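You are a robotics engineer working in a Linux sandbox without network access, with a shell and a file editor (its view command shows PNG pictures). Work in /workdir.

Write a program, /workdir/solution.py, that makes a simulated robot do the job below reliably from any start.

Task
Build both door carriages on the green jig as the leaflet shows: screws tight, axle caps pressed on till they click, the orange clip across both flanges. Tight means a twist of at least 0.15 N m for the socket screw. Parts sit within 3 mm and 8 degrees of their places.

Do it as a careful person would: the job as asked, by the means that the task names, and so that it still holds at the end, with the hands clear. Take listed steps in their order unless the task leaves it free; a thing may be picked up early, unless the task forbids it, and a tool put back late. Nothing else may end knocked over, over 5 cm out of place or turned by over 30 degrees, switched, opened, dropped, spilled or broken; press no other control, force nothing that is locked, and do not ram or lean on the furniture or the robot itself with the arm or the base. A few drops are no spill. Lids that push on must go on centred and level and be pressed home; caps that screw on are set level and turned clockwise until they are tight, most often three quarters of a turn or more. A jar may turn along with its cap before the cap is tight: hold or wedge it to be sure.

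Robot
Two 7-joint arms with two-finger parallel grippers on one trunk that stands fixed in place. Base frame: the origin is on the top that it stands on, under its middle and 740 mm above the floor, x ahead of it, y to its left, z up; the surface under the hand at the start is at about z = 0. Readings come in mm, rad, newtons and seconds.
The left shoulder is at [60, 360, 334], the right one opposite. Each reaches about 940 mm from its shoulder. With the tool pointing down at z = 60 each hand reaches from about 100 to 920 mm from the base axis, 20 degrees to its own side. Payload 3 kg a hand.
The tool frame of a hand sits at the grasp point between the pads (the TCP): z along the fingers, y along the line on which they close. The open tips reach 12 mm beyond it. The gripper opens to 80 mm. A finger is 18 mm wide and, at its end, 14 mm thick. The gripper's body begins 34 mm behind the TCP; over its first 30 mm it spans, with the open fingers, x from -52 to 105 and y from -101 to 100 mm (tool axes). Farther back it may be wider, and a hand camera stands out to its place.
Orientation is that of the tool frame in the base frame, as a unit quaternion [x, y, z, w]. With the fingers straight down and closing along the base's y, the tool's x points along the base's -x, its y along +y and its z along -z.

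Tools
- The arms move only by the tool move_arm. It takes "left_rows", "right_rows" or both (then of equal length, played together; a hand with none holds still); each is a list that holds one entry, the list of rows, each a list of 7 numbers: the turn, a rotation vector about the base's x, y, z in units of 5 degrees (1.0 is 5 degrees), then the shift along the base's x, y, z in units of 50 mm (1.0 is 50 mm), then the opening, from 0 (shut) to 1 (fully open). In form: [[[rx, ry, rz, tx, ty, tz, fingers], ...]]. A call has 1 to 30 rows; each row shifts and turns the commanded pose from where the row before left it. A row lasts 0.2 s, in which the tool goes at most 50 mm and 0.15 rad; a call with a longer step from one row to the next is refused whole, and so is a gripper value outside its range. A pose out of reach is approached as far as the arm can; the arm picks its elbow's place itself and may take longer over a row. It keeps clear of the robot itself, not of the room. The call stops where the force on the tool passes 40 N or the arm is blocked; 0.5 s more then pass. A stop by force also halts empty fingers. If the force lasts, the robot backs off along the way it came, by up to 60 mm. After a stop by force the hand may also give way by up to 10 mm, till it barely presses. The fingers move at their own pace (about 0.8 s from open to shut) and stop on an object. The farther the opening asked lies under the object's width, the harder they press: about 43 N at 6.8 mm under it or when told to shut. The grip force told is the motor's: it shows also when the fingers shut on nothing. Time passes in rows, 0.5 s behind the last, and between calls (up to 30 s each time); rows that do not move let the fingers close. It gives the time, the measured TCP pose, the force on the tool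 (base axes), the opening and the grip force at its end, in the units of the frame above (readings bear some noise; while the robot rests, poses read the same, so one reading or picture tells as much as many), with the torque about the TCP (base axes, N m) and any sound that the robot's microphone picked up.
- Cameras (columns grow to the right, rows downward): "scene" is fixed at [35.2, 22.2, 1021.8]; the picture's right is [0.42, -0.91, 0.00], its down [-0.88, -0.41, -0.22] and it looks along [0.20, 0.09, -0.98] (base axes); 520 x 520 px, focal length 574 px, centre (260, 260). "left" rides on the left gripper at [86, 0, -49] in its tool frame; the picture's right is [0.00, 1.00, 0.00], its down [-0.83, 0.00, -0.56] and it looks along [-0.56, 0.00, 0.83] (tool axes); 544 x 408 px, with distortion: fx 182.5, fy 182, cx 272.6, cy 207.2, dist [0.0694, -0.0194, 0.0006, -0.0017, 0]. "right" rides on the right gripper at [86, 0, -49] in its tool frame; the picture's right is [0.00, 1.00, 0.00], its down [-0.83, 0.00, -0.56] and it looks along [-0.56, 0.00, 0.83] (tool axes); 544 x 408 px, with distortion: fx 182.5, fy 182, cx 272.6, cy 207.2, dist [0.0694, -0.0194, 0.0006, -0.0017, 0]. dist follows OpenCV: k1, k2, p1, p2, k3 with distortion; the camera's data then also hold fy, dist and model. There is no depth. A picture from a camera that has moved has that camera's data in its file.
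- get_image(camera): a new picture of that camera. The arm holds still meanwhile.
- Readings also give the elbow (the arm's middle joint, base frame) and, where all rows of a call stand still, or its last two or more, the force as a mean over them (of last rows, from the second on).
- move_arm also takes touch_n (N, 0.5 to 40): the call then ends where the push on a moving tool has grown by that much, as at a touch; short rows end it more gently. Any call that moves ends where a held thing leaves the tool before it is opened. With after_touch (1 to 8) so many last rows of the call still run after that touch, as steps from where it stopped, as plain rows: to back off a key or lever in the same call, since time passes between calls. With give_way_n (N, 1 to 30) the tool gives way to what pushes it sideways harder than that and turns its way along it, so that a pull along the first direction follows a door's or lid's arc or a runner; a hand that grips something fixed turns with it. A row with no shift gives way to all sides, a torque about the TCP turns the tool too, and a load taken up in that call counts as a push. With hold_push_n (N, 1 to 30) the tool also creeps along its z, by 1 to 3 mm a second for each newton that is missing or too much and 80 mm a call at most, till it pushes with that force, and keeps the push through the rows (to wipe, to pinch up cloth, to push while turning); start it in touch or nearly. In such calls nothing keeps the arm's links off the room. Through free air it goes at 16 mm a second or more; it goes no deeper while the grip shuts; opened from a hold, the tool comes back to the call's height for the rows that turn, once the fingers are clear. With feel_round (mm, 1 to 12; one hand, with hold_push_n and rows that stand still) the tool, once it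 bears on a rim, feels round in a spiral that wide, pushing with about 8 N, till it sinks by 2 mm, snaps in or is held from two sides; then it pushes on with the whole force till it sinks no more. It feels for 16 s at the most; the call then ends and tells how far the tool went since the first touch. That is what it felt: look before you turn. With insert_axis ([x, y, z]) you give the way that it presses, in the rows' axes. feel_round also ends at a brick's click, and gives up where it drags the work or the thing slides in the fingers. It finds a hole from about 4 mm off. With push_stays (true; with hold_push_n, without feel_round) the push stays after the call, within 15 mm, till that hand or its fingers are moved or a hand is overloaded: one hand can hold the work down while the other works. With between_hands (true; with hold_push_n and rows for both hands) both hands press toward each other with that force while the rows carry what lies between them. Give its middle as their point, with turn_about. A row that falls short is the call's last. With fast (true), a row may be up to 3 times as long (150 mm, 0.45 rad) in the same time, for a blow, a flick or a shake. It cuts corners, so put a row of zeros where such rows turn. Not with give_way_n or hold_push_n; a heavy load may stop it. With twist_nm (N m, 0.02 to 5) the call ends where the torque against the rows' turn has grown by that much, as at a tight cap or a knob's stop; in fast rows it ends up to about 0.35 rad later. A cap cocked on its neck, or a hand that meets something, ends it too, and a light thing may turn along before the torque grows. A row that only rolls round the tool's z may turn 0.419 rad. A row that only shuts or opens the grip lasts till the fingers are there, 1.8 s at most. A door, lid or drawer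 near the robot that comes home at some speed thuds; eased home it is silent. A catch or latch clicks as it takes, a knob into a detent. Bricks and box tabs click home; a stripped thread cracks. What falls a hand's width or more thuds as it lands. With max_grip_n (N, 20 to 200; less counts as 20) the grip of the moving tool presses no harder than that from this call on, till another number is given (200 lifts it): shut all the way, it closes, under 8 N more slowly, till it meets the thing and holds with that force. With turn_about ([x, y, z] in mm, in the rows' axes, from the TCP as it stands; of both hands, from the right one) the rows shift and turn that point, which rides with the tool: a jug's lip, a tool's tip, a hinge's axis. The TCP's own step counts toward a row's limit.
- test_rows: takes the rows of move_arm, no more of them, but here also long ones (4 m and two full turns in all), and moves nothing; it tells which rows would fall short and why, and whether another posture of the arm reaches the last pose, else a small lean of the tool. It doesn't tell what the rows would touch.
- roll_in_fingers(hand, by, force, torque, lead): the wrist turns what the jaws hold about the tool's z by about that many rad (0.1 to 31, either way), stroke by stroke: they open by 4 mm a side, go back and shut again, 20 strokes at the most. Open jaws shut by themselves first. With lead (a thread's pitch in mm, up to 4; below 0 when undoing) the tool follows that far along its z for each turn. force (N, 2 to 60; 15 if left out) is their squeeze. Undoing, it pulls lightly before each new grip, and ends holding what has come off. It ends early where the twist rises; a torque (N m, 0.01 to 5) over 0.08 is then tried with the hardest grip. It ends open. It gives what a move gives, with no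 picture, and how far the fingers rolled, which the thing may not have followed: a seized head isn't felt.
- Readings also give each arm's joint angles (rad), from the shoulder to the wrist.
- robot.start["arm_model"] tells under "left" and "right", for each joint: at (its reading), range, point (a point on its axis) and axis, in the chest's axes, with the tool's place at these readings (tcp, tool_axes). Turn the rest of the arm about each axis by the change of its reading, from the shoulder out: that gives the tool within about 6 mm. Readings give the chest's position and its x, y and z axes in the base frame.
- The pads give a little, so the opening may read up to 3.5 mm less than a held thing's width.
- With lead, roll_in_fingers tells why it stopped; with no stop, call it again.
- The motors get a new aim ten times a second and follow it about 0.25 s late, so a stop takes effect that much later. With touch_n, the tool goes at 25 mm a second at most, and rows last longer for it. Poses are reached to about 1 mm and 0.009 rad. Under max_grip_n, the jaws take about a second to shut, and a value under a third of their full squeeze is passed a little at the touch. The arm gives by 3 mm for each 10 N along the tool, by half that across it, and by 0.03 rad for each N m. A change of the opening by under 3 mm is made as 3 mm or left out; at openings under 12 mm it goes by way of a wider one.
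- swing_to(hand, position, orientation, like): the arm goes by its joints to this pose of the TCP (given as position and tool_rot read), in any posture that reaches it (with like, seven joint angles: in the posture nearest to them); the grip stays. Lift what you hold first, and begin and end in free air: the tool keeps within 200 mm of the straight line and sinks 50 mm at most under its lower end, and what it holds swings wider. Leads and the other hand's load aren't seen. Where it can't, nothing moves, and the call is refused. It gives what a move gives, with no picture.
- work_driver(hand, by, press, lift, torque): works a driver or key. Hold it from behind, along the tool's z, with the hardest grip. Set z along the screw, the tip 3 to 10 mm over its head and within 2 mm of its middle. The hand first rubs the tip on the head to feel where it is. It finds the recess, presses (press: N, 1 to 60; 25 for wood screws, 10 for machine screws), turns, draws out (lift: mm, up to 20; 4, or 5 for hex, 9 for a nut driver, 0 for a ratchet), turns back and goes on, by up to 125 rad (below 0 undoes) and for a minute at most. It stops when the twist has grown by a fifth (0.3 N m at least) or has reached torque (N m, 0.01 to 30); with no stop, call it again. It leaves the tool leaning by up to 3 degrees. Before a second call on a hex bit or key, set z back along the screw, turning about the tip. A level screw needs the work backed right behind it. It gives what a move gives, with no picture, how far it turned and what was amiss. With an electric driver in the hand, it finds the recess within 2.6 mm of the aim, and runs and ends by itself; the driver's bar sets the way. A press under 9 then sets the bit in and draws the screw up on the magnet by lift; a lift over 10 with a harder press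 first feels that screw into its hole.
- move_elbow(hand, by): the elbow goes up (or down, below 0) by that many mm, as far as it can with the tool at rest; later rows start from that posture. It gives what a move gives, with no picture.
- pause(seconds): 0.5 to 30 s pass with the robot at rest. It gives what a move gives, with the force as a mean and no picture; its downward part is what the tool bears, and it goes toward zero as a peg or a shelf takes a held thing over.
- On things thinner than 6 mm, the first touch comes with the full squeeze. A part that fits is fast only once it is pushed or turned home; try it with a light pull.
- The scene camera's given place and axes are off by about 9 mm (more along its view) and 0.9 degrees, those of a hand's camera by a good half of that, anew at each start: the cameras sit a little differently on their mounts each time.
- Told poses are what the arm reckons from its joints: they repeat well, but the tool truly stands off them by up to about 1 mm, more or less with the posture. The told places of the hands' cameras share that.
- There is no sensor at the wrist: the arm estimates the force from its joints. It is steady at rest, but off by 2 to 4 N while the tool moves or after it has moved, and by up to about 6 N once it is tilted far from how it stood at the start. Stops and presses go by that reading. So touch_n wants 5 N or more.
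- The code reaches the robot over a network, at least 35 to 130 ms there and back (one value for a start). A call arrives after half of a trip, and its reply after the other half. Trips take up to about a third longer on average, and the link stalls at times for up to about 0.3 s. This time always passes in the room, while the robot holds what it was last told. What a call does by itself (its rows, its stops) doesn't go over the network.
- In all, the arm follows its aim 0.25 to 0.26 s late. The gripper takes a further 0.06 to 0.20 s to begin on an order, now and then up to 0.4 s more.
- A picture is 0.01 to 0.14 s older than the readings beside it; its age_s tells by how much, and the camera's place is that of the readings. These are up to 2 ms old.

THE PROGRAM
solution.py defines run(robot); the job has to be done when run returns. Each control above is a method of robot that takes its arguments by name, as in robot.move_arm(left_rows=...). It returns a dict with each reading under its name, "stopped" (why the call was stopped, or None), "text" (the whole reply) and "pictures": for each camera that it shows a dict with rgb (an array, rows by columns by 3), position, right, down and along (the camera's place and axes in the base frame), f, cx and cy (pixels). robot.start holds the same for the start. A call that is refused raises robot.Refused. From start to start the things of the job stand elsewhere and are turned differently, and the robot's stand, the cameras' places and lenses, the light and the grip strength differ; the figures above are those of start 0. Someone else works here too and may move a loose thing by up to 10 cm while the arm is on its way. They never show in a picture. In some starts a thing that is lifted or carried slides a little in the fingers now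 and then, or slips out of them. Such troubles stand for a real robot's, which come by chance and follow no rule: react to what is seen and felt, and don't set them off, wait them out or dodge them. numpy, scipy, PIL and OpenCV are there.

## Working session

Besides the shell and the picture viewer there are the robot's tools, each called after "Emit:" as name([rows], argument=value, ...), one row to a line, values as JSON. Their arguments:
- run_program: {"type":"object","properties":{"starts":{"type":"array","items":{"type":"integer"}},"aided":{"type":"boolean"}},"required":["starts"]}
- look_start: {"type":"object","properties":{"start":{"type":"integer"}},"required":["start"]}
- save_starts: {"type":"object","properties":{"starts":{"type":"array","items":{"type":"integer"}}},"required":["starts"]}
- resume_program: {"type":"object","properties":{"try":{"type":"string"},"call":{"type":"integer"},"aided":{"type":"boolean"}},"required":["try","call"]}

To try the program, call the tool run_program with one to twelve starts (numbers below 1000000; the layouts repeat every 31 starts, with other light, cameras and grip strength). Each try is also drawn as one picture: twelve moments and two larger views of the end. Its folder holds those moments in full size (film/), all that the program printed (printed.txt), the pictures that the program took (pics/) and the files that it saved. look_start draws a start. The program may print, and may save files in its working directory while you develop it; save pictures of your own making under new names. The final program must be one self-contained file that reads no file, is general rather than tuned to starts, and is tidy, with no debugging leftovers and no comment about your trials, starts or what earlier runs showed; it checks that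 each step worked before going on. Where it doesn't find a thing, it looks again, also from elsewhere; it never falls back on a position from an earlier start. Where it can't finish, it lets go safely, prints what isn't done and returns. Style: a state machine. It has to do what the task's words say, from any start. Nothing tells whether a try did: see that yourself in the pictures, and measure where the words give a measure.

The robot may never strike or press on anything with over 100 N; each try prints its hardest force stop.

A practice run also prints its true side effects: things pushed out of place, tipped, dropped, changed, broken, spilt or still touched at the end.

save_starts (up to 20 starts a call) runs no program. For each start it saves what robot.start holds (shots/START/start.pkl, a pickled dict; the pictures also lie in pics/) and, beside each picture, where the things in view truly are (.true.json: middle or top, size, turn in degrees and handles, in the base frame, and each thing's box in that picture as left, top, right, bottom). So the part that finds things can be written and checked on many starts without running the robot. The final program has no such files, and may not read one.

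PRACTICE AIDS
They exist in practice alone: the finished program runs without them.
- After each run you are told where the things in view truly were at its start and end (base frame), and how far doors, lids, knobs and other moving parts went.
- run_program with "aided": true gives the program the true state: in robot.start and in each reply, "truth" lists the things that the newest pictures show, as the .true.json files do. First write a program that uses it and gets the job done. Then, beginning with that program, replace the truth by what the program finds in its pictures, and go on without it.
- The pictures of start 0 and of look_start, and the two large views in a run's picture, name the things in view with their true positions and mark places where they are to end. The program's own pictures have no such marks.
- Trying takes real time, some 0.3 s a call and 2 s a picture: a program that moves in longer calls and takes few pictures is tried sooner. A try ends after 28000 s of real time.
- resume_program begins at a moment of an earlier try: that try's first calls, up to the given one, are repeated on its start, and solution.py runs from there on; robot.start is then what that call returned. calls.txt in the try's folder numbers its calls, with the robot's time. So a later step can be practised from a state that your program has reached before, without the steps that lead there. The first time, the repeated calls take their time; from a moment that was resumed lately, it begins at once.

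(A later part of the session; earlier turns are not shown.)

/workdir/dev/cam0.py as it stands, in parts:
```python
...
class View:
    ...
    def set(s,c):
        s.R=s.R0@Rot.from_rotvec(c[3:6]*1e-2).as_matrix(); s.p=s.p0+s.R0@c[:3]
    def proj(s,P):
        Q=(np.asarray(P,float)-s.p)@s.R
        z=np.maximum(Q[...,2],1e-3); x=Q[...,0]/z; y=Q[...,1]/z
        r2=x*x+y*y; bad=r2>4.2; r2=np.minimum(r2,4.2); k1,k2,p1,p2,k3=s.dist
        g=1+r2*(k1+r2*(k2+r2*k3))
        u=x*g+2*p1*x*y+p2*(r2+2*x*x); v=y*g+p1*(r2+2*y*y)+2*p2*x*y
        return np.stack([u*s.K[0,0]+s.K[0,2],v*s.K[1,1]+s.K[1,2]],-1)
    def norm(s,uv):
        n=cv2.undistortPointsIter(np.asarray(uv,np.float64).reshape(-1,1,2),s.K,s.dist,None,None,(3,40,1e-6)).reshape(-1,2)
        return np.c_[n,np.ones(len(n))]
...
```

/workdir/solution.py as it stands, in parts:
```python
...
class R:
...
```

```bash
cd /workdir; cat > dev/meas0.py <<'EOF'
import sys; sys.path.insert(0,'/workdir/dev')
from cam0 import *
L=pickle.load(open('runs/004_start0/log.pkl','rb'))
V=[View(l[2]['pictures'][l[1]]) for l in L if l[1]=='right']
c,cp,ci=pickle.load(open('tmp/cal0.pkl','rb'))
for k,v in enumerate(V):
    v.set(ci); e=ci[10+6*k:16+6*k]; v.R=Rot.from_rotvec(e[3:]*1e-2).as_matrix()@v.R; v.p=v.p+e[:3]-[0,0,ci[6]]
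    v.K[0,0]*=1+ci[7]/100;v.K[1,1]*=1+ci[7]/100;v.K[0,2]+=ci[8];v.K[1,2]+=ci[9]
def lo(v,c,yaw,z,w,h,res,grid=10):
    a=np.radians(yaw); ex=np.array([np.cos(a),np.sin(a),0]); ey=np.array([-np.sin(a),np.cos(a),0])
    xs=np.arange(-w/2,w/2,res); ys=-np.arange(-h/2,h/2,res)
    X,Y=np.meshgrid(xs,ys)
    uv=v.proj(np.array([c[0],c[1],z])+X[...,None]*ex+Y[...,None]*ey).astype(np.float32)
    o=cv2.remap(v.rgb,uv[...,0],uv[...,1],cv2.INTER_CUBIC)[...,::-1].copy()
    for g in range(-200,201,grid):
        for k in range(-200,201,grid):
            cv2.circle(o,(int(round((g+w/2)/res)),int(round((h/2-k)/res))),2 if (g==0 or k==0) else 1,(0,0,255) if (g==0 or k==0) else (0,255,255),-1)
    return o
def crop(v,P,half,out=400):
    u=v.proj(P); d=np.linalg.norm(v.p-P); s=out/(2*half*182/d)
    M=np.array([[-s,0,out/2+s*u[0]],[0,-s,out/2+s*u[1]]])
    return cv2.warpAffine(v.rgb,M,(out,out),flags=cv2.INTER_CUBIC)[...,::-1]
if __name__=='__main__':
    ims=[lo(V[k],(404,149),7,3,130,90,0.2) for k in (16,17,14,15)]
    cv2.imwrite('tmp/a.png',np.vstack([np.hstack(ims[:2]),np.hstack(ims[2:])]))
    ims=[crop(V[k],np.array(P,float),h) for k,P,h in [(18,(440,8,11),40),(19,(440,8,11),40),(20,(440,8,11),40),(21,(440,8,11),40),(22,(336,-25,6),25),(23,(336,-25,6),25),(25,(351,-168,6),25),(27,(185,267,6),30),(26,(185,267,6),30),(29,(112,-17,9),70),(30,(112,-17,9),70),(32,(274,-350,30),120)]]
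    cv2.imwrite('tmp/b.png',np.vstack([np.hstack(ims[i:i+4]) for i in (0,4,8)]))
EOF
python3 dev/meas0.py
```

```text
(no output)
```

View /workdir/tmp/a.png

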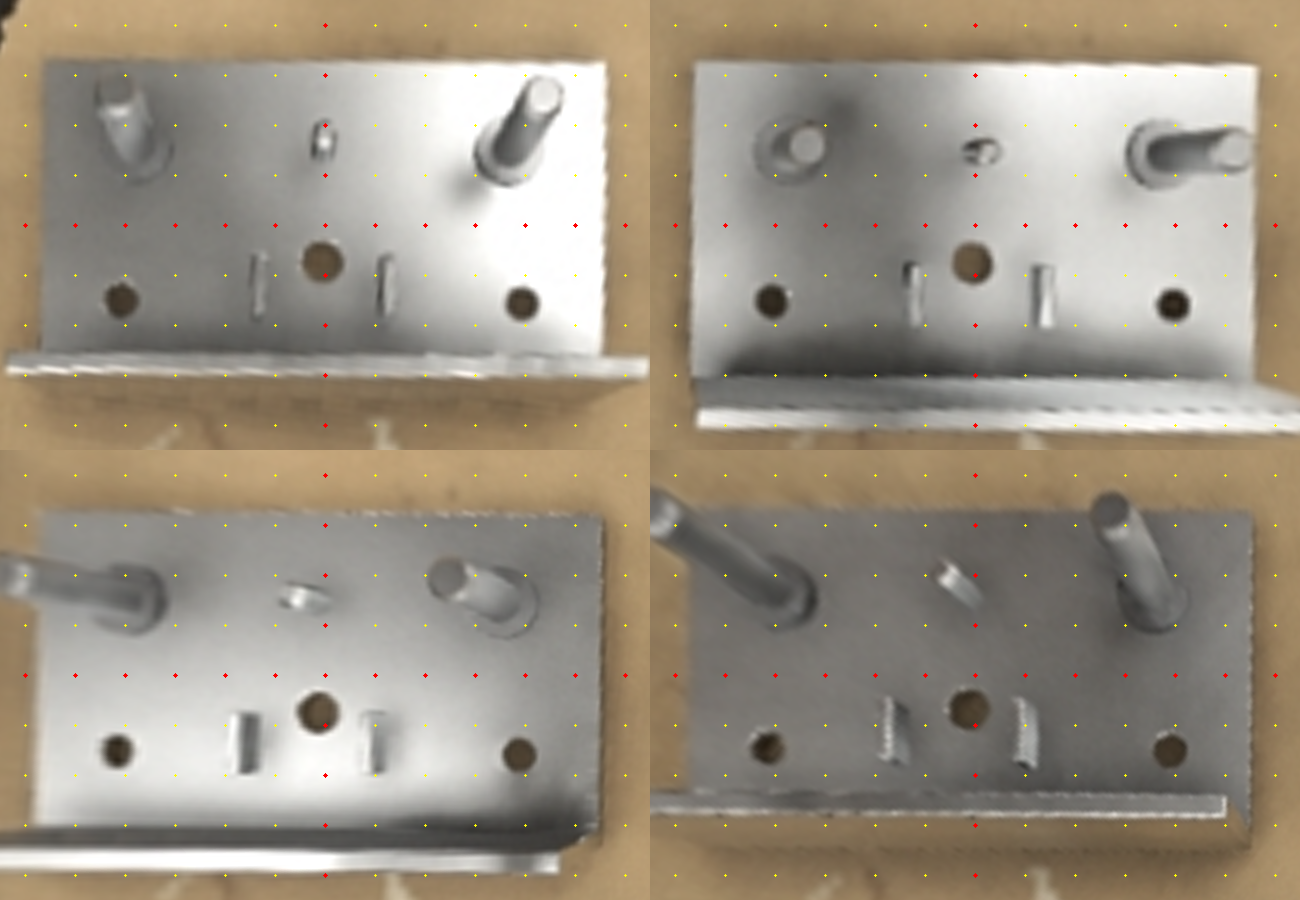

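View /workdir/tmp/b.png

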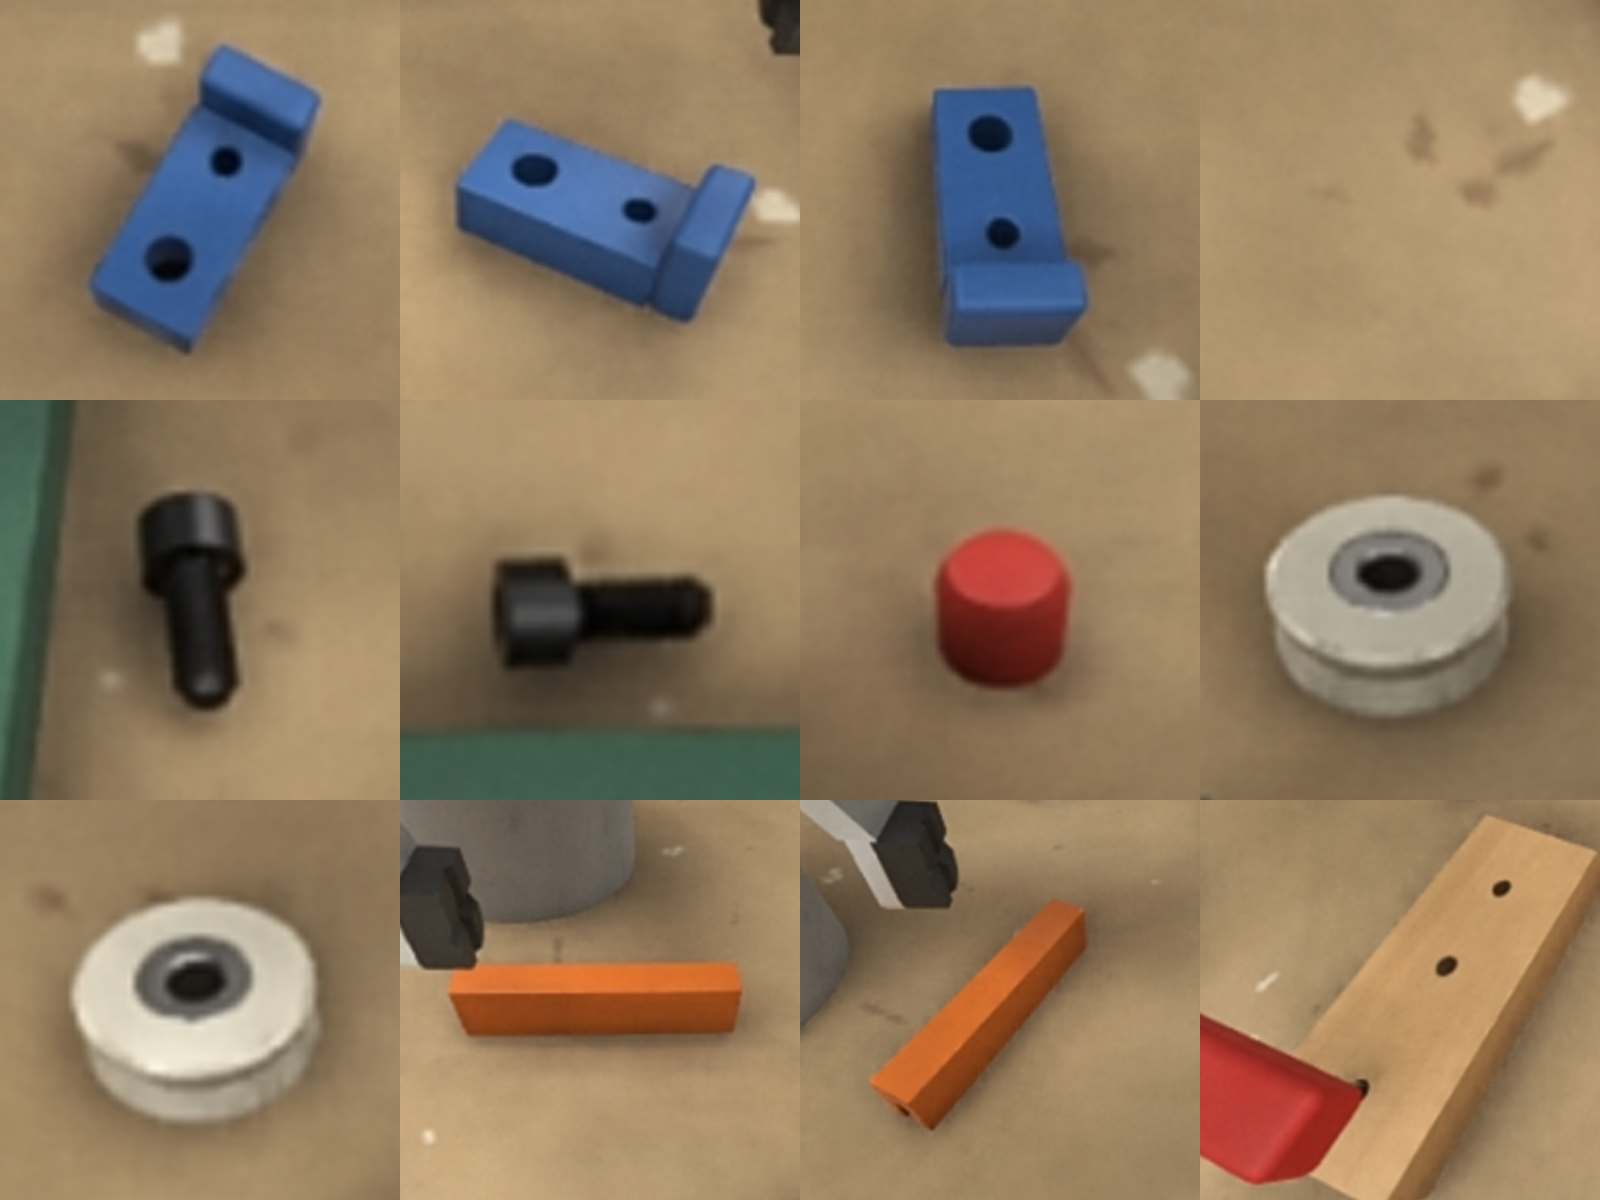

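```bash
cd /workdir; cat > dev/fit0.py <<'EOF'
import sys; sys.path.insert(0,'/workdir/dev')
from cam0 import *
def T(p=(0,0,0),yaw=0.0,R=None):
    M=np.eye(4); M[:3,:3]=Rot.from_euler('z',yaw,degrees=True).as_matrix() if R is None else R; M[:3,3]=p; return M
def ap(M,P): return np.asarray(P,float)@M[:3,:3].T+M[:3,3]
class Box:
    def __init__(s,lo,hi): s.lo=np.array(lo,float); s.hi=np.array(hi,float)
    def edges(s,c,step,N=None):
        P=[];D=[]
        for a in range(3):
            b,d=(a+1)%3,(a+2)%3
            for i in (0,1):
                for j in (0,1):
                    vb=(s.lo,s.hi)[i][b]; vd=(s.lo,s.hi)[j][d]
                    n=N or 12
                    p=np.zeros((n,3)); p[:,a]=s.lo[a]+(np.arange(n)+.5)/n*(s.hi[a]-s.lo[a]); p[:,b]=vb;p[:,d]=vd
                    P.append(p);D.append(np.tile(np.eye(3)[a],(n,1)))
        return np.vstack(P),np.vstack(D)
    def cuts(s,P,c):
        d=c-P; d=np.where(np.abs(d)<1e-9,1e-9,d)
        t0=(s.lo+.05-P)/d;t1=(s.hi-.05-P)/d
        a=np.minimum(t0,t1).max(1);b=np.maximum(t0,t1).min(1)
        return (a<b)&(b>0)&(a<1)
class Cyl:
    def __init__(s,x,y,r,z0,z1,solid=True): s.c=np.array([x,y]);s.r=r;s.z=(z0,z1);s.solid=solid
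    def edges(s,c,step):
        a=np.arange(20)/20*2*np.pi; P=[];D=[]
        for z in (s.z if s.solid else s.z[1:]):
            P.append(np.c_[s.c[0]+s.r*np.cos(a),s.c[1]+s.r*np.sin(a),np.full(20,z)]);D.append(np.c_[-np.sin(a),np.cos(a),0*a])
        if s.solid:
            v=c[:2]-s.c; d=np.linalg.norm(v); b=np.arctan2(v[1],v[0]); h=np.arccos(min(s.r/d,1))
            for t in (b+h,b-h):
                z=s.z[0]+(np.arange(6)+.5)/6*(s.z[1]-s.z[0])
                P.append(np.c_[np.full(6,s.c[0]+s.r*np.cos(t)),np.full(6,s.c[1]+s.r*np.sin(t)),z]);D.append(np.tile([0,0,1.],(6,1)))
        return np.vstack(P),np.vstack(D)
    def cuts(s,P,c):
        if not s.solid: return np.zeros(len(P),bool)
        d=c-P; o=P[:,:2]-s.c; A=(d[:,:2]**2).sum(1)+1e-12;B=(o*d[:,:2]).sum(1);C=(o*o).sum(1)-(s.r-.05)**2
        q=B*B-A*C; r=np.sqrt(np.maximum(q,0)); dz=np.where(np.abs(d[:,2])<1e-9,1e-9,d[:,2])
        t0=(s.z[0]+.05-P[:,2])/dz;t1=(s.z[1]-.05-P[:,2])/dz
        a=np.maximum((-B-r)/A,np.minimum(t0,t1));b=np.minimum((-B+r)/A,np.maximum(t0,t1))
        return (q>0)&(a<b)&(b>0)&(a<1)
mask=np.ones((408,544),np.uint8); mask[380:]=0
cv2.fillPoly(mask,[np.array([[160,268],[205,268],[205,320],[175,345],[150,408],[55,408]]),np.array([[338,268],[385,268],[490,408],[395,408],[370,345],[338,320]])],0)
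def samples(model,M,v):
    c=ap(np.linalg.inv(M),v.p); E=[s.edges(c,2) for s in model]
    P=np.vstack([e[0] for e in E]);D=np.vstack([e[1] for e in E]); vis=np.ones(len(P),bool)
    for s in model: vis&=~s.cuts(P,c)
    return ap(M,P),D@M[:3,:3].T,vis
def search(v,P,D,vis,rad):
    u=v.proj(P);t=v.proj(P+0.1*D)-u;t/=np.linalg.norm(t,axis=1,keepdims=True)+1e-9;n=np.c_[-t[:,1],t[:,0]]
    vis=vis&(u[:,0]>4)&(u[:,0]<540)&(u[:,1]>4)&(u[:,1]<404)
    vis[vis]=mask[u[vis,1].astype(int),u[vis,0].astype(int)]>0
    o=np.arange(-rad-.5,rad+.51,.25); q=(u[:,None]+o[None,:,None]*n[:,None]).astype(np.float32)
    I=cv2.remap(v.rgb.astype(np.float32),q[...,0],q[...,1],cv2.INTER_CUBIC)
    g=np.linalg.norm(I[:,4:]-I[:,:-4],axis=2); o=o[2:-2]
    k=(g*np.exp(-.5*(o/rad)**2)).argmax(1); 
    for _ in range(4):
        i=np.arange(len(k)); up=np.minimum(k+1,len(o)-1);dn=np.maximum(k-1,0)
        k=np.where(g[i,up]>g[i,k],up,np.where(g[i,dn]>g[i,k],dn,k))
    vis&=(k>0)&(k<len(o)-1)&(g[i,k]>10)
    return u+o[k][:,None]*n,n,vis
def fitdims(make,x0,views,fixed=(),rads=(4,3,2,1.5,1.5),shift=0.4):
    names=list(x0); x=np.array([x0[k] for k in names]+[0]*(3*len(views)),float); x00=x.copy()
    w=np.array([30 if k in fixed else 0.05 for k in names]+[0.3/shift]*(3*len(views)))
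    for rad in rads:
        def S(x):
            m,M=make(**dict(zip(names,x))); out=[]
            for i,v in enumerate(views):
                M2=M.copy();M2[:3,3]+=x[len(names)+3*i:len(names)+3*i+3]; out.append(samples(m,M2,v))
            return out
        obs=[search(v,*s,rad) for v,s in zip(views,S(x))]
        def f(x): return np.concatenate([((v.proj(s[0])-q)*n).sum(1)[ok] for v,s,(q,n,ok) in zip(views,S(x),obs)]+[(x-x00)*w])
        r=least_squares(f,x,loss='cauchy',f_scale=0.4,max_nfev=8,diff_step=None,x_scale=1.0); x=r.x
    print({k:round(float(a),2) for k,a in zip(names,x)},np.median(np.abs(r.fun)).round(2))
    return S(x)
def show(views,SS,half,fn,cols=4,out=400):
    ims=[]
    for v,(P,D,vis) in zip(views,SS):
        c=(P.min(0)+P.max(0))/2;u=v.proj(c); s=out/(2*half*182/np.linalg.norm(v.p-c))
        M=np.array([[-s,0,out/2+s*u[0]],[0,-s,out/2+s*u[1]]])
        im=cv2.warpAffine(v.rgb,M,(out,out),flags=cv2.INTER_CUBIC)[...,::-1].copy()
        for q in v.proj(P[vis])@M[:,:2].T+M[:,2]: cv2.circle(im,(int(q[0]),int(q[1])),1,(0,255,0),-1)
        ims.append(im)
    while len(ims)%cols: ims.append(0*ims[0])
    im=np.vstack([np.hstack(ims[i:i+cols]) for i in range(0,len(ims),cols)])
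    if fn: cv2.imwrite(fn,im)
    return im
if __name__=='__main__':
    from meas0 import V
    def br(x,y,yaw,L,W,t,H,ft,ax,ay,ar,ah,cr,ch,hx,hy,hr,sy,sr,py,pr,ph,rx,rw,ry0,ry1,rh):
        return [Box((-L/2,-W/2+ft,0),(L/2,W/2,t)),Box((-L/2,-W/2,0),(L/2,-W/2+ft,H))]+[Cyl(s*ax,ay,ar,ch,ah) for s in(-1,1)]+[Cyl(s*ax,ay,cr,t,ch) for s in(-1,1)]+[Cyl(s*hx,hy,hr,0,t,False) for s in(-1,1)]+[Cyl(0,sy,sr,0,t,False),Cyl(0,py,pr,t,ph)]+[Box((s*rx-rw,ry0,t),(s*rx+rw,ry1,rh)) for s in(-1,1)],T((x,y,0),yaw)
    vs=[V[k] for k in (13,14,15,16,17,9,10,12)]
    a=show(vs,fitdims(br,dict(x=403.7,y=148.7,yaw=7,L=112,W=67,t=3,H=26,ft=3,ax=37,ay=14.5,ar=4,ah=22,cr=6.5,ch=4,hx=40,hy=-15.3,hr=3.3,sy=-7.3,sr=4,py=14.5,pr=2.2,ph=10,rx=12.5,rw=1,ry0=-19,ry1=-7,rh=7),vs),70,None)
    def bl(x,y,yaw,W,L,h,lw,ll,H,sy,sr,py,pr):
        return [Box((-W/2,-L/2,0),(W/2,L/2-ll,h)),Box((-lw/2,L/2-ll,0),(lw/2,L/2,H)),Cyl(0,sy,sr,0,h,False),Cyl(0,py,pr,0,h,False)],T((x,y,0),yaw)
    vs=[V[k] for k in (18,19,20,17)]
    b=show(vs,fitdims(bl,dict(x=440,y=8,yaw=-119,W=21,L=51,h=12,lw=22,ll=8,H=22,sy=-13,sr=4.5,py=9,pr=3),vs),35,None)
    cv2.imwrite('tmp/a.png',np.vstack([a,b]))
    from meas0 import lo
    cv2.imwrite('tmp/b.png',np.vstack([lo(V[k],(275,80),-90,20,360,130,0.3) for k in (0,10)]))
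EOF
time python3 dev/fit0.py
```

```text
{'x': 403.39, 'y': 148.1, 'yaw': 6.49, 'L': 111.38, 'W': 66.68, 't': 3.71, 'H': 25.56, 'ft': 3.56, 'ax': 36.95, 'ay': 15.36, 'ar': 3.9, 'ah': 24.38, 'cr': 7.08, 'ch': 4.07, 'hx': 39.95, 'hy': -14.63, 'hr': 3.23, 'sy': -6.61, 'sr': 4.04, 'py': 15.53, 'pr': 2.07, 'ph': 10.02, 'rx': 12.56, 'rw': 0.03, 'ry0': -18.42, 'ry1': -6.4, 'rh': 7.74} 0.26
{'x': 439.15, 'y': 7.19, 'yaw': -118.84, 'W': 21.58, 'L': 50.4, 'h': 13.25, 'lw': 20.91, 'll': 8.83, 'H': 20.75, 'sy': -13.48, 'sr': 4.46, 'py': 8.46, 'pr': 2.94} 0.23
real	0m32.532s
user	0m37.659s
sys	0m0.224s
```

View /workdir/tmp/a.png

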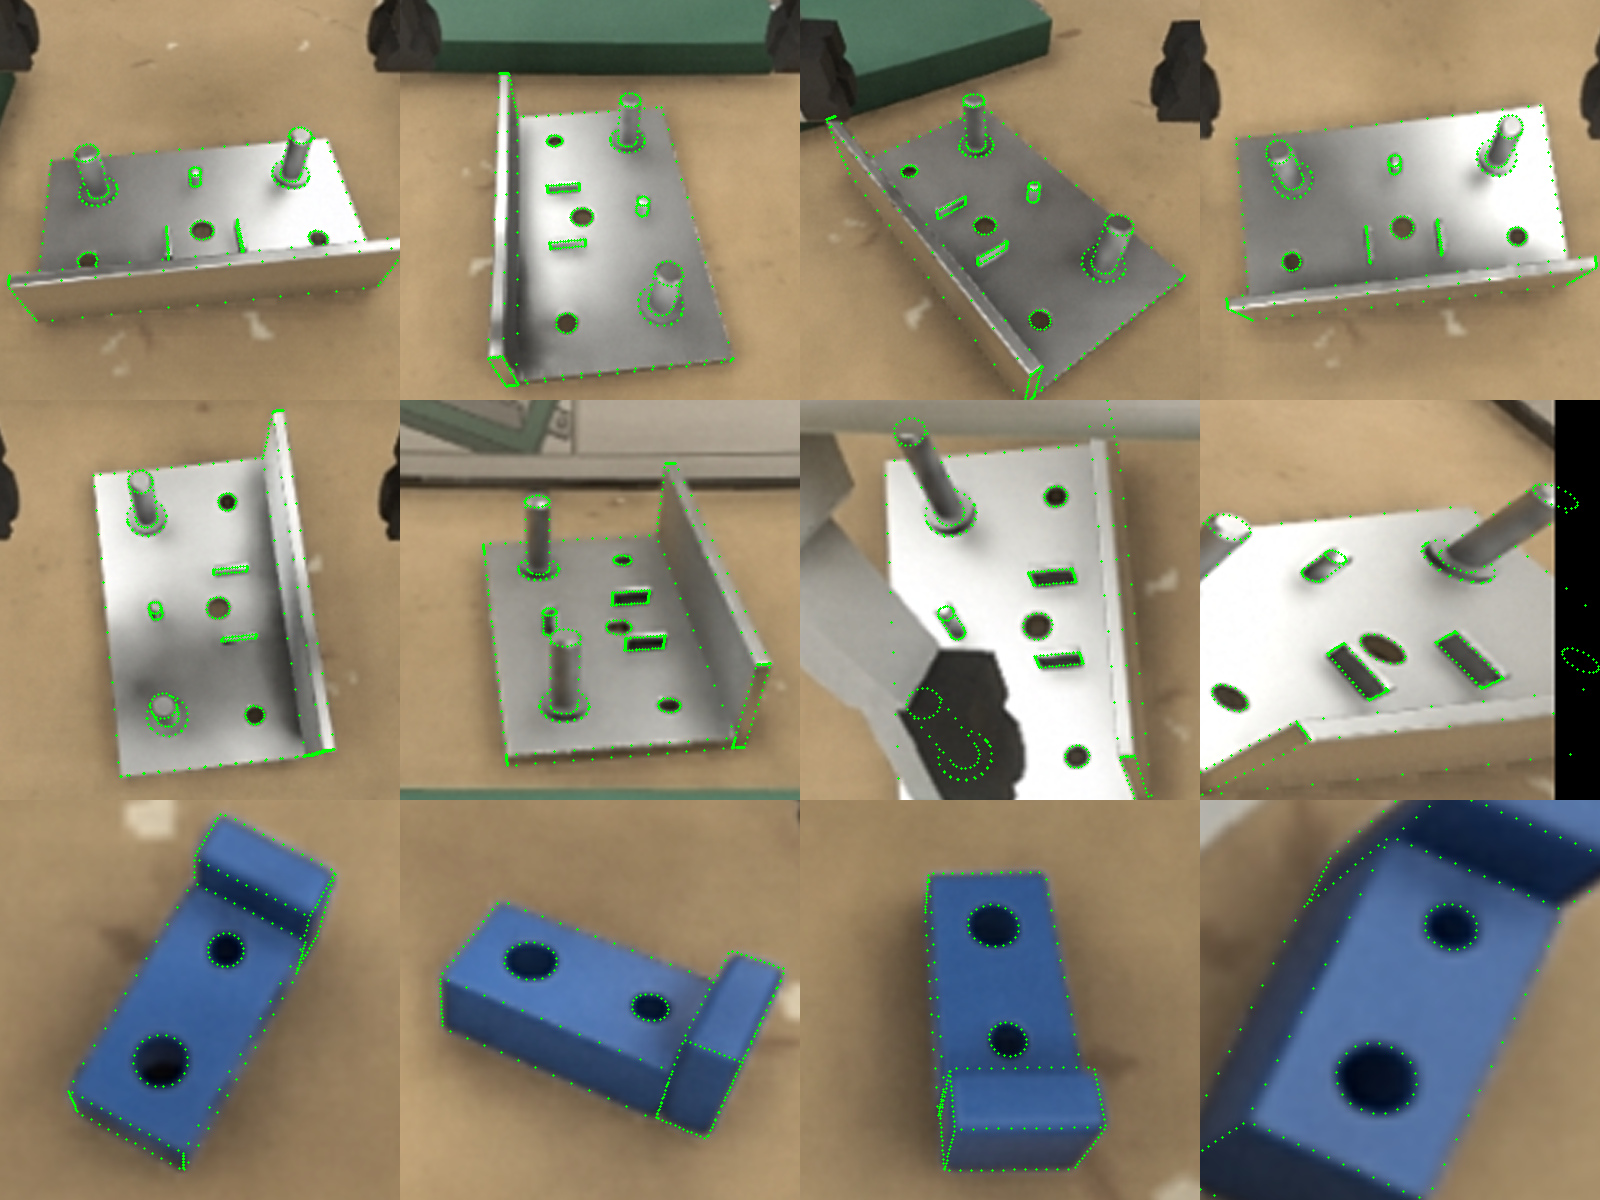

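View /workdir/tmp/b.png

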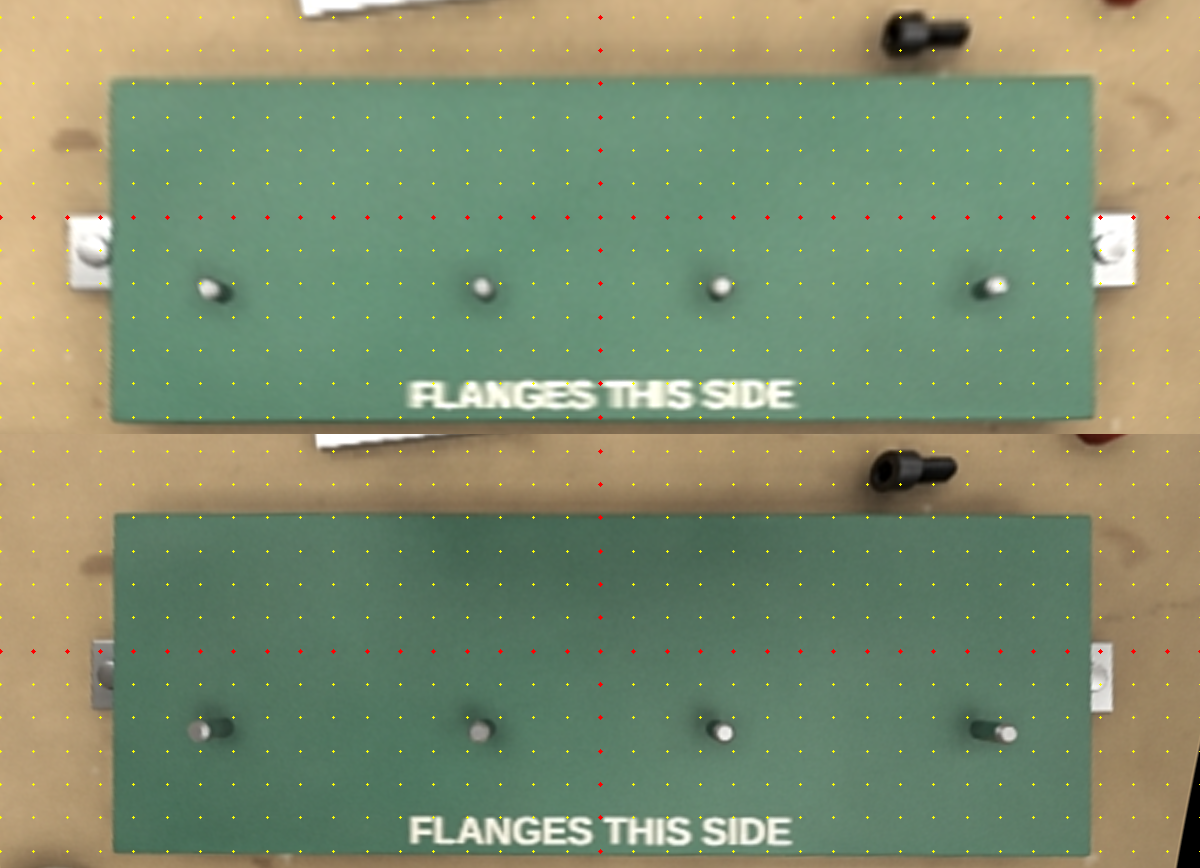

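```bash
cd /workdir; cat > dev/fit1.py <<'EOF'
from fit0 import *
from meas0 import V
def jig(x,y,yaw,L,W,H,p1,p2,py,pr,ph):
    return [Box((-L/2,-W/2,0),(L/2,W/2,H))]+[Cyl(p,py,pr,H,ph) for p in(-p2,-p1,p1,p2)],T((x,y,0),yaw)
vs=[V[k] for k in (1,2,3,4,5,6,7,8,9,10,11,12)]
SS=fitdims(jig,dict(x=265,y=79,yaw=-90,L=293,W=102,H=20,p1=35,p2=115,py=-12.5,pr=2.7,ph=30),vs,rads=(5,4,3,2,1.5))
a=show(vs[8:],SS[8:],110,None)
def wh(x,y,r,H,br,mr): return [Cyl(0,0,r,0,H),Cyl(0,0,br,0,H,False),Cyl(0,0,mr,0,H,False)],T((x,y,0))
vs=[V[k] for k in (26,27,28,12)]
b=show(vs,fitdims(wh,dict(x=185,y=267,r=17,H=12,br=4.4,mr=8),vs),28,None)
def sc(x,y,yaw,z,tilt,hr,hh,sr): return [Cyl(0,0,hr,13-hh,13),Cyl(0,0,sr,-13,13-hh)],T((x,y,z),R=(Rot.from_euler('z',yaw,degrees=True)*Rot.from_euler('y',tilt,degrees=True)).as_matrix())
vs=[V[k] for k in (22,23,19,10)]
c=show(vs,fitdims(sc,dict(x=336,y=-25,yaw=92,z=5.3,tilt=79,hr=6.5,hh=8,sr=4),vs),22,None)
cv2.imwrite('tmp/a.png',np.vstack([a,b,c]))
EOF
time python3 dev/fit1.py
```

```text
{'x': 265.0, 'y': 79.34, 'yaw': -90.08, 'L': 299.29, 'W': 104.48, 'H': 17.03, 'p1': 35.05, 'p2': 115.1, 'py': -13.51, 'pr': 2.7, 'ph': 25.98} 0.25Traceback (most recent call last):
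  File "/workdir/dev/fit1.py", line 7, in <module>
    a=show(vs[8:],SS[8:],110,None)
  File "/workdir/dev/fit0.py", line 83, in show
    for q in v.proj(P[vis])@M[:,:2].T+M[:,2]: cv2.circle(im,(int(q[0]),int(q[1])),1,(0,255,0),-1)
                                              ~~~~~~~~~~^^^^^^^^^^^^^^^^^^^^^^^^^^^^^^^^^^^^^^^^^
cv2.error: OpenCV(4.12.0) :-1: error: (-5:Bad argument) in function 'circle'
> Overload resolution failed:
>  - Can't parse 'center'. Sequence item with index 0 has a wrong type
>  - Can't parse 'center'. Sequence item with index 0 has a wrong type


real	0m17.866s
user	0m21.473s
sys	0m0.084s
```

View /workdir/tmp/a.png

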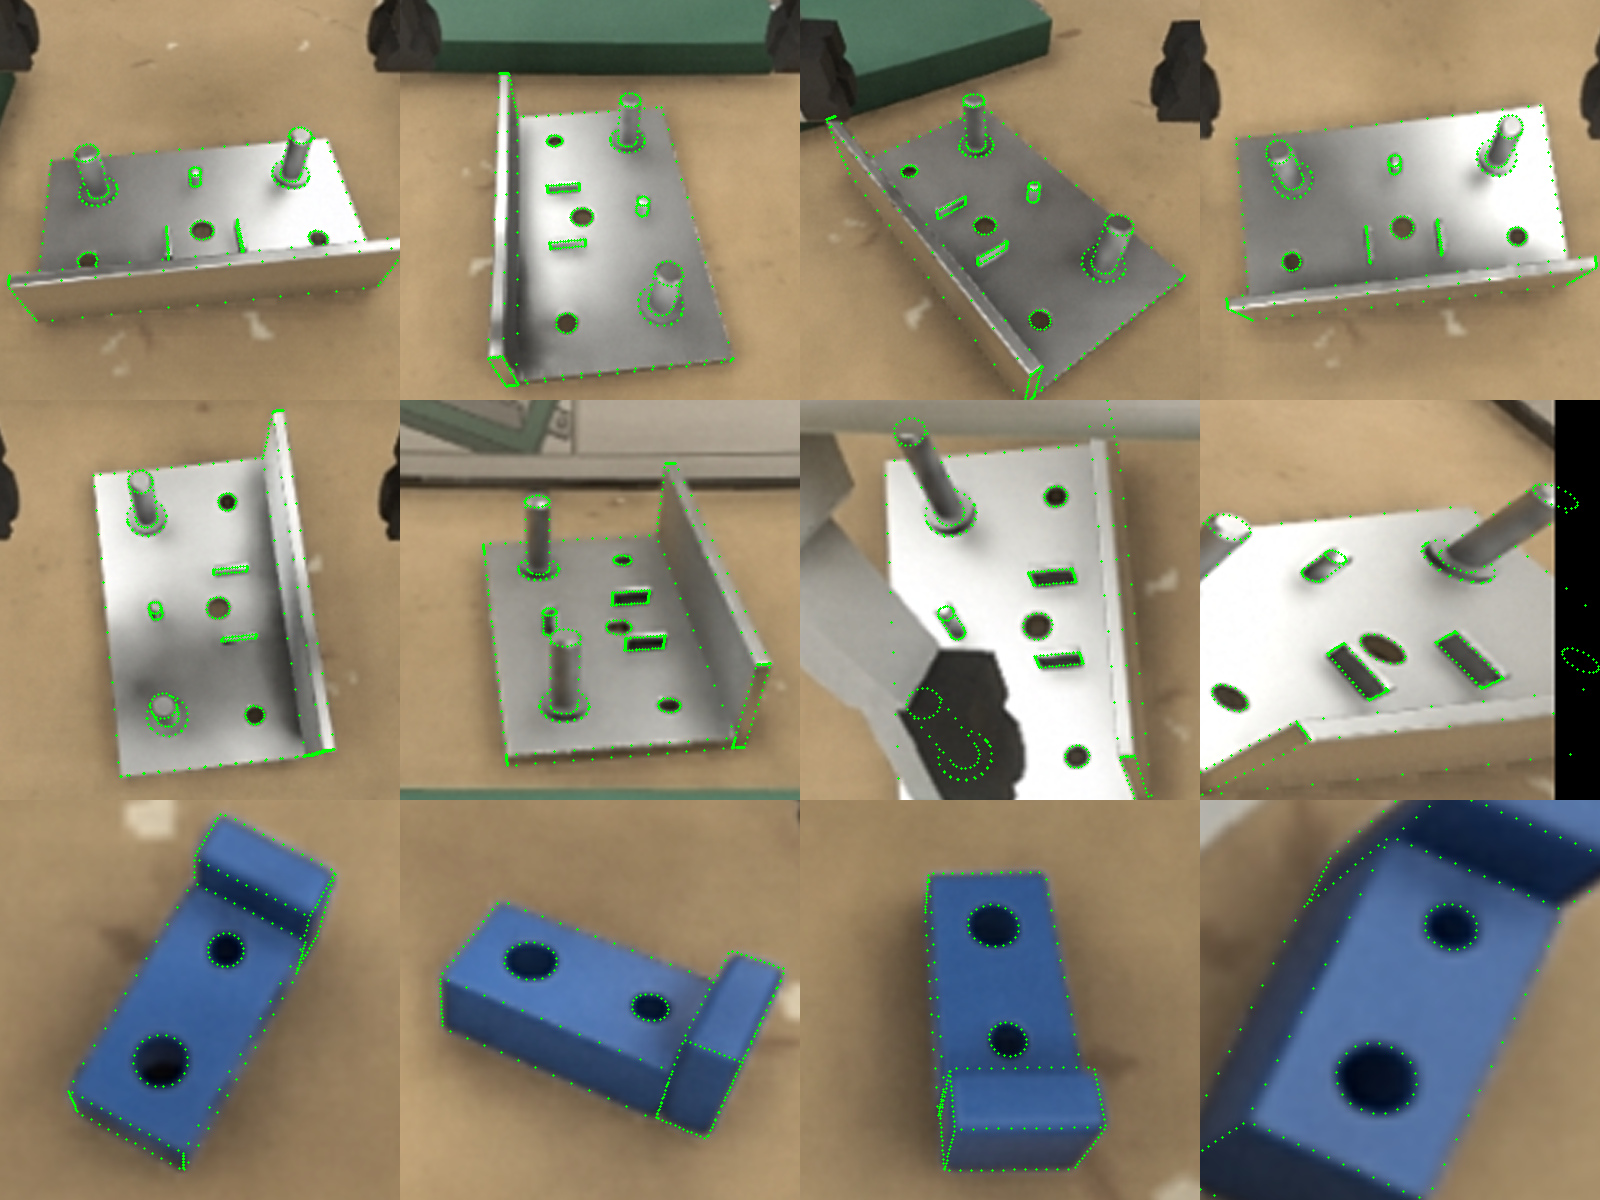

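```bash
cd /workdir; sed -i 's/for q in v.proj(P\[vis\])@M\[:,:2\].T+M\[:,2\]: cv2/for q in np.clip(v.proj(P[vis])@M[:,:2].T+M[:,2],-9,9999): cv2/' dev/fit0.py; sed -i 's/L=293,W=102,H=20/L=300,W=105,H=18/; s/py=-12.5,pr=2.7,ph=30/py=-13.5,pr=2.7,ph=26/; s/rads=(5,4,3,2,1.5)/rads=(3,2,1.5)/' dev/fit1.py; time python3 dev/fit1.py
```

```text
{'x': 265.03, 'y': 79.19, 'yaw': -90.08, 'L': 298.55, 'W': 104.13, 'H': 17.5, 'p1': 34.97, 'p2': 114.83, 'py': -13.49, 'pr': 2.69, 'ph': 26.46} 0.25
{'x': 184.17, 'y': 266.38, 'r': 17.05, 'H': 10.22, 'br': 4.15, 'mr': 8.46} 0.24
{'x': 338.9, 'y': -22.29, 'yaw': 96.78, 'z': -4.21, 'tilt': 79.04, 'hr': 6.7, 'hh': 8.24, 'sr': 3.87} 0.22
real	0m13.136s
user	0m15.228s
sys	0m0.117s
```

View /workdir/tmp/a.png

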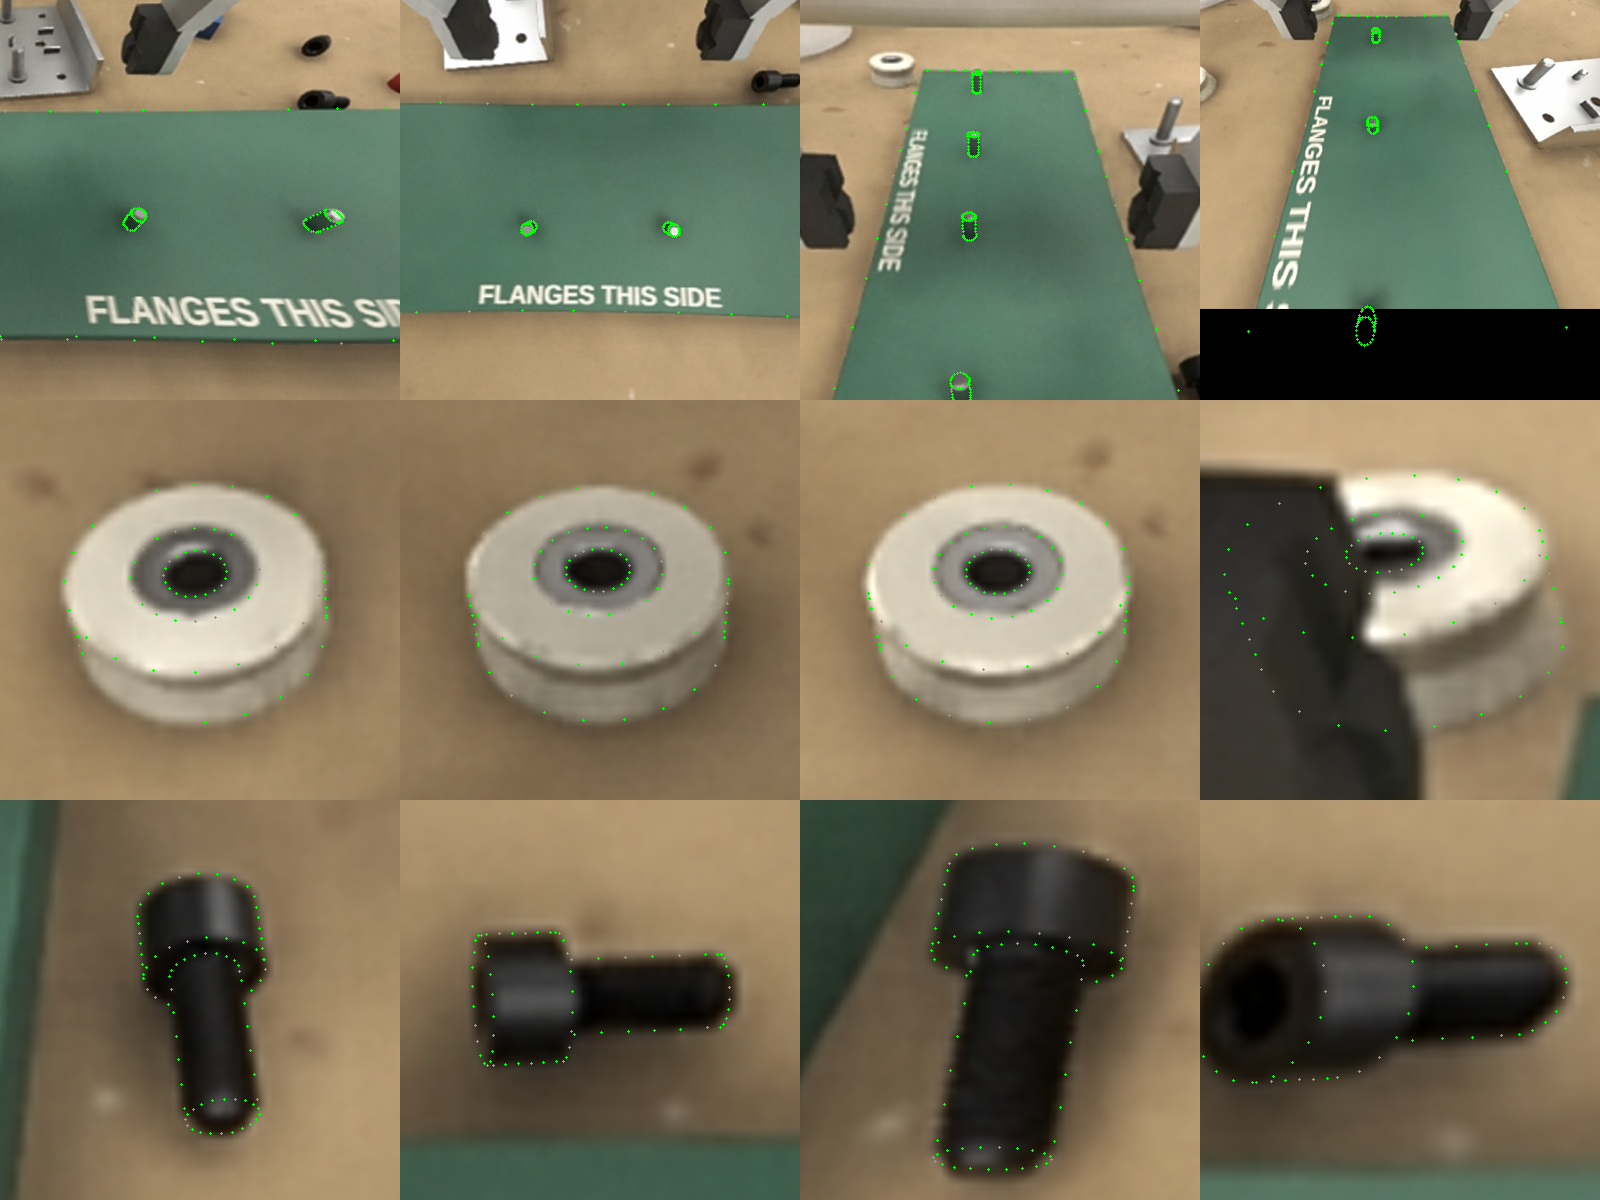

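```bash
cd /workdir; cat > dev/base1.py <<'EOF'
import numpy as np, pickle, time, os, sys
from scipy.spatial.transform import Rotation as Rot
LOG=[]
def down(yaw=0.0, pitch=0.0):
    return Rot.from_euler('z',yaw,degrees=True)*Rot.from_euler('y',pitch,degrees=True)*Rot.from_quat([0,1,0,0])
class A:
    def __init__(s,robot,h,op=None):
        s.r=robot; s.h=h; s.last=robot.start
        if h+'_position' not in s.last: s.last=robot.pause(seconds=0.5)
        s.op=s.last[h+'_opening'] if op is None else op; s.sync()
    def pose(s):
        return np.array(s.last[s.h+'_position'],float), Rot.from_quat(s.last[s.h+'_tool_rot'])
    def sync(s): s.p,s.R=s.pose()
    def rep(s,tag):
        l=s.last;h=s.h; p,R=s.pose()
        extra=[x for x in l['text'].split('\n') if not x.startswith(('left','right','chest','clock'))]
        print(f"{l['clock']:6.1f} {tag}: aim",np.round(s.p,1),'at',l[h+'_position'],'dR',np.round(np.degrees((R*s.R.inv()).as_rotvec()),2),'F',l[h+'_wrist_force'],'T',l[h+'_wrist_torque'],'op',l[h+'_opening'],l[h+'_finger_force'],extra)
    def go(s,p=None,rot=None,op=None,step=45,hold=0,rstep=0.14,tag='go',**kw):
        if p is None: p=s.p
        if rot is None: rot=s.R
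        if op is not None: s.op=op
        d=np.array(p,float)-s.p; rv=(rot*s.R.inv()).as_rotvec()
        n=max(1,int(np.ceil(max(np.linalg.norm(d)/step,np.linalg.norm(rv)/rstep))))
        o=min(1,max(0,s.op/80))
        rows=[list(np.degrees(rv)/5/n)+list(d/50/n)+[o]]*n+[[0]*6+[o]]*hold
        s.p=np.array(p,float); s.R=rot
        for k in range(0,len(rows),30):
            s.last=s.r.move_arm(**{s.h+'_rows':[rows[k:k+30]]},**kw)
            s.rep(tag)
            if s.last['stopped']: s.sync(); break
        if 'hold_push_n' in kw or 'give_way_n' in kw: s.sync()
        return s.last
    def rel(s,d,**kw): return s.go(s.p+np.array(d),**kw)
    def pic(s,tag='',c=None):
        c=c or s.h
        o=s.r.get_image(camera=c)
        LOG.append((tag,c,o,s.last)); pickle.dump(LOG,open('log.pkl','wb'))
        return o
def truth(o,name):
    for t in o['truth']:
        if t['name']==name: print('   ',name,t['centre'],t['yaw'],t['tilt'])
EOF
cat dev/base1.py > solution.py; cat >> solution.py <<'EOF'
def run(robot):
    a=A(robot,'right')
    a.go([400,-150,250])
    for pit in (0,-35,-45,-55,-65,15,25,35):
        a.go([440,-230,90],down(0 if pit<=0 else 90,pit),op=20,hold=1)
        a.go([440,-230,55],hold=1)
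        a.go([440,-230,0],touch_n=5,step=4,tag='TOUCH %d'%pit)
        a.go(hold=1)
        a.go([440,-230,90])
    a.go([400,-100,150],down(0))
    for op in (80,60,40,20,10,0):
        a.go(op=op,hold=1); a.pic('finger%d'%op)
    # bracket
    yaw=6.5; c=np.array([403.4,148.1]); ey=np.array([-np.sin(np.radians(yaw)),np.cos(np.radians(yaw))])
    g=c-31.7*ey
    a.go([*g,90],down(yaw),op=25,hold=1); truth(a.pic('pre'),'roller bracket')
    a.go([*g,21],step=20,hold=1)
    a.go(op=0,tag='grip'); a.pic('grip')
    a.go([*g,70],step=20,hold=1);truth(a.pic('lift'),'roller bracket')
    J=np.array([265.0,79.25])
    t=J+[1-31.7,-75]
    a.go([*t,70],down(-90),hold=1)
    a.go([*t,21+18+14],hold=1);a.pic('above')
    a.go([*t,21+18-3],step=2,touch_n=8,tag='TOUCH')
    a.go(hold=2);truth(a.pic('in'),'roller bracket')
    a.go(op=20)
    a.rel([0,0,60]);truth(a.pic('done'),'roller bracket')
EOF
```

```text
(no output)
```

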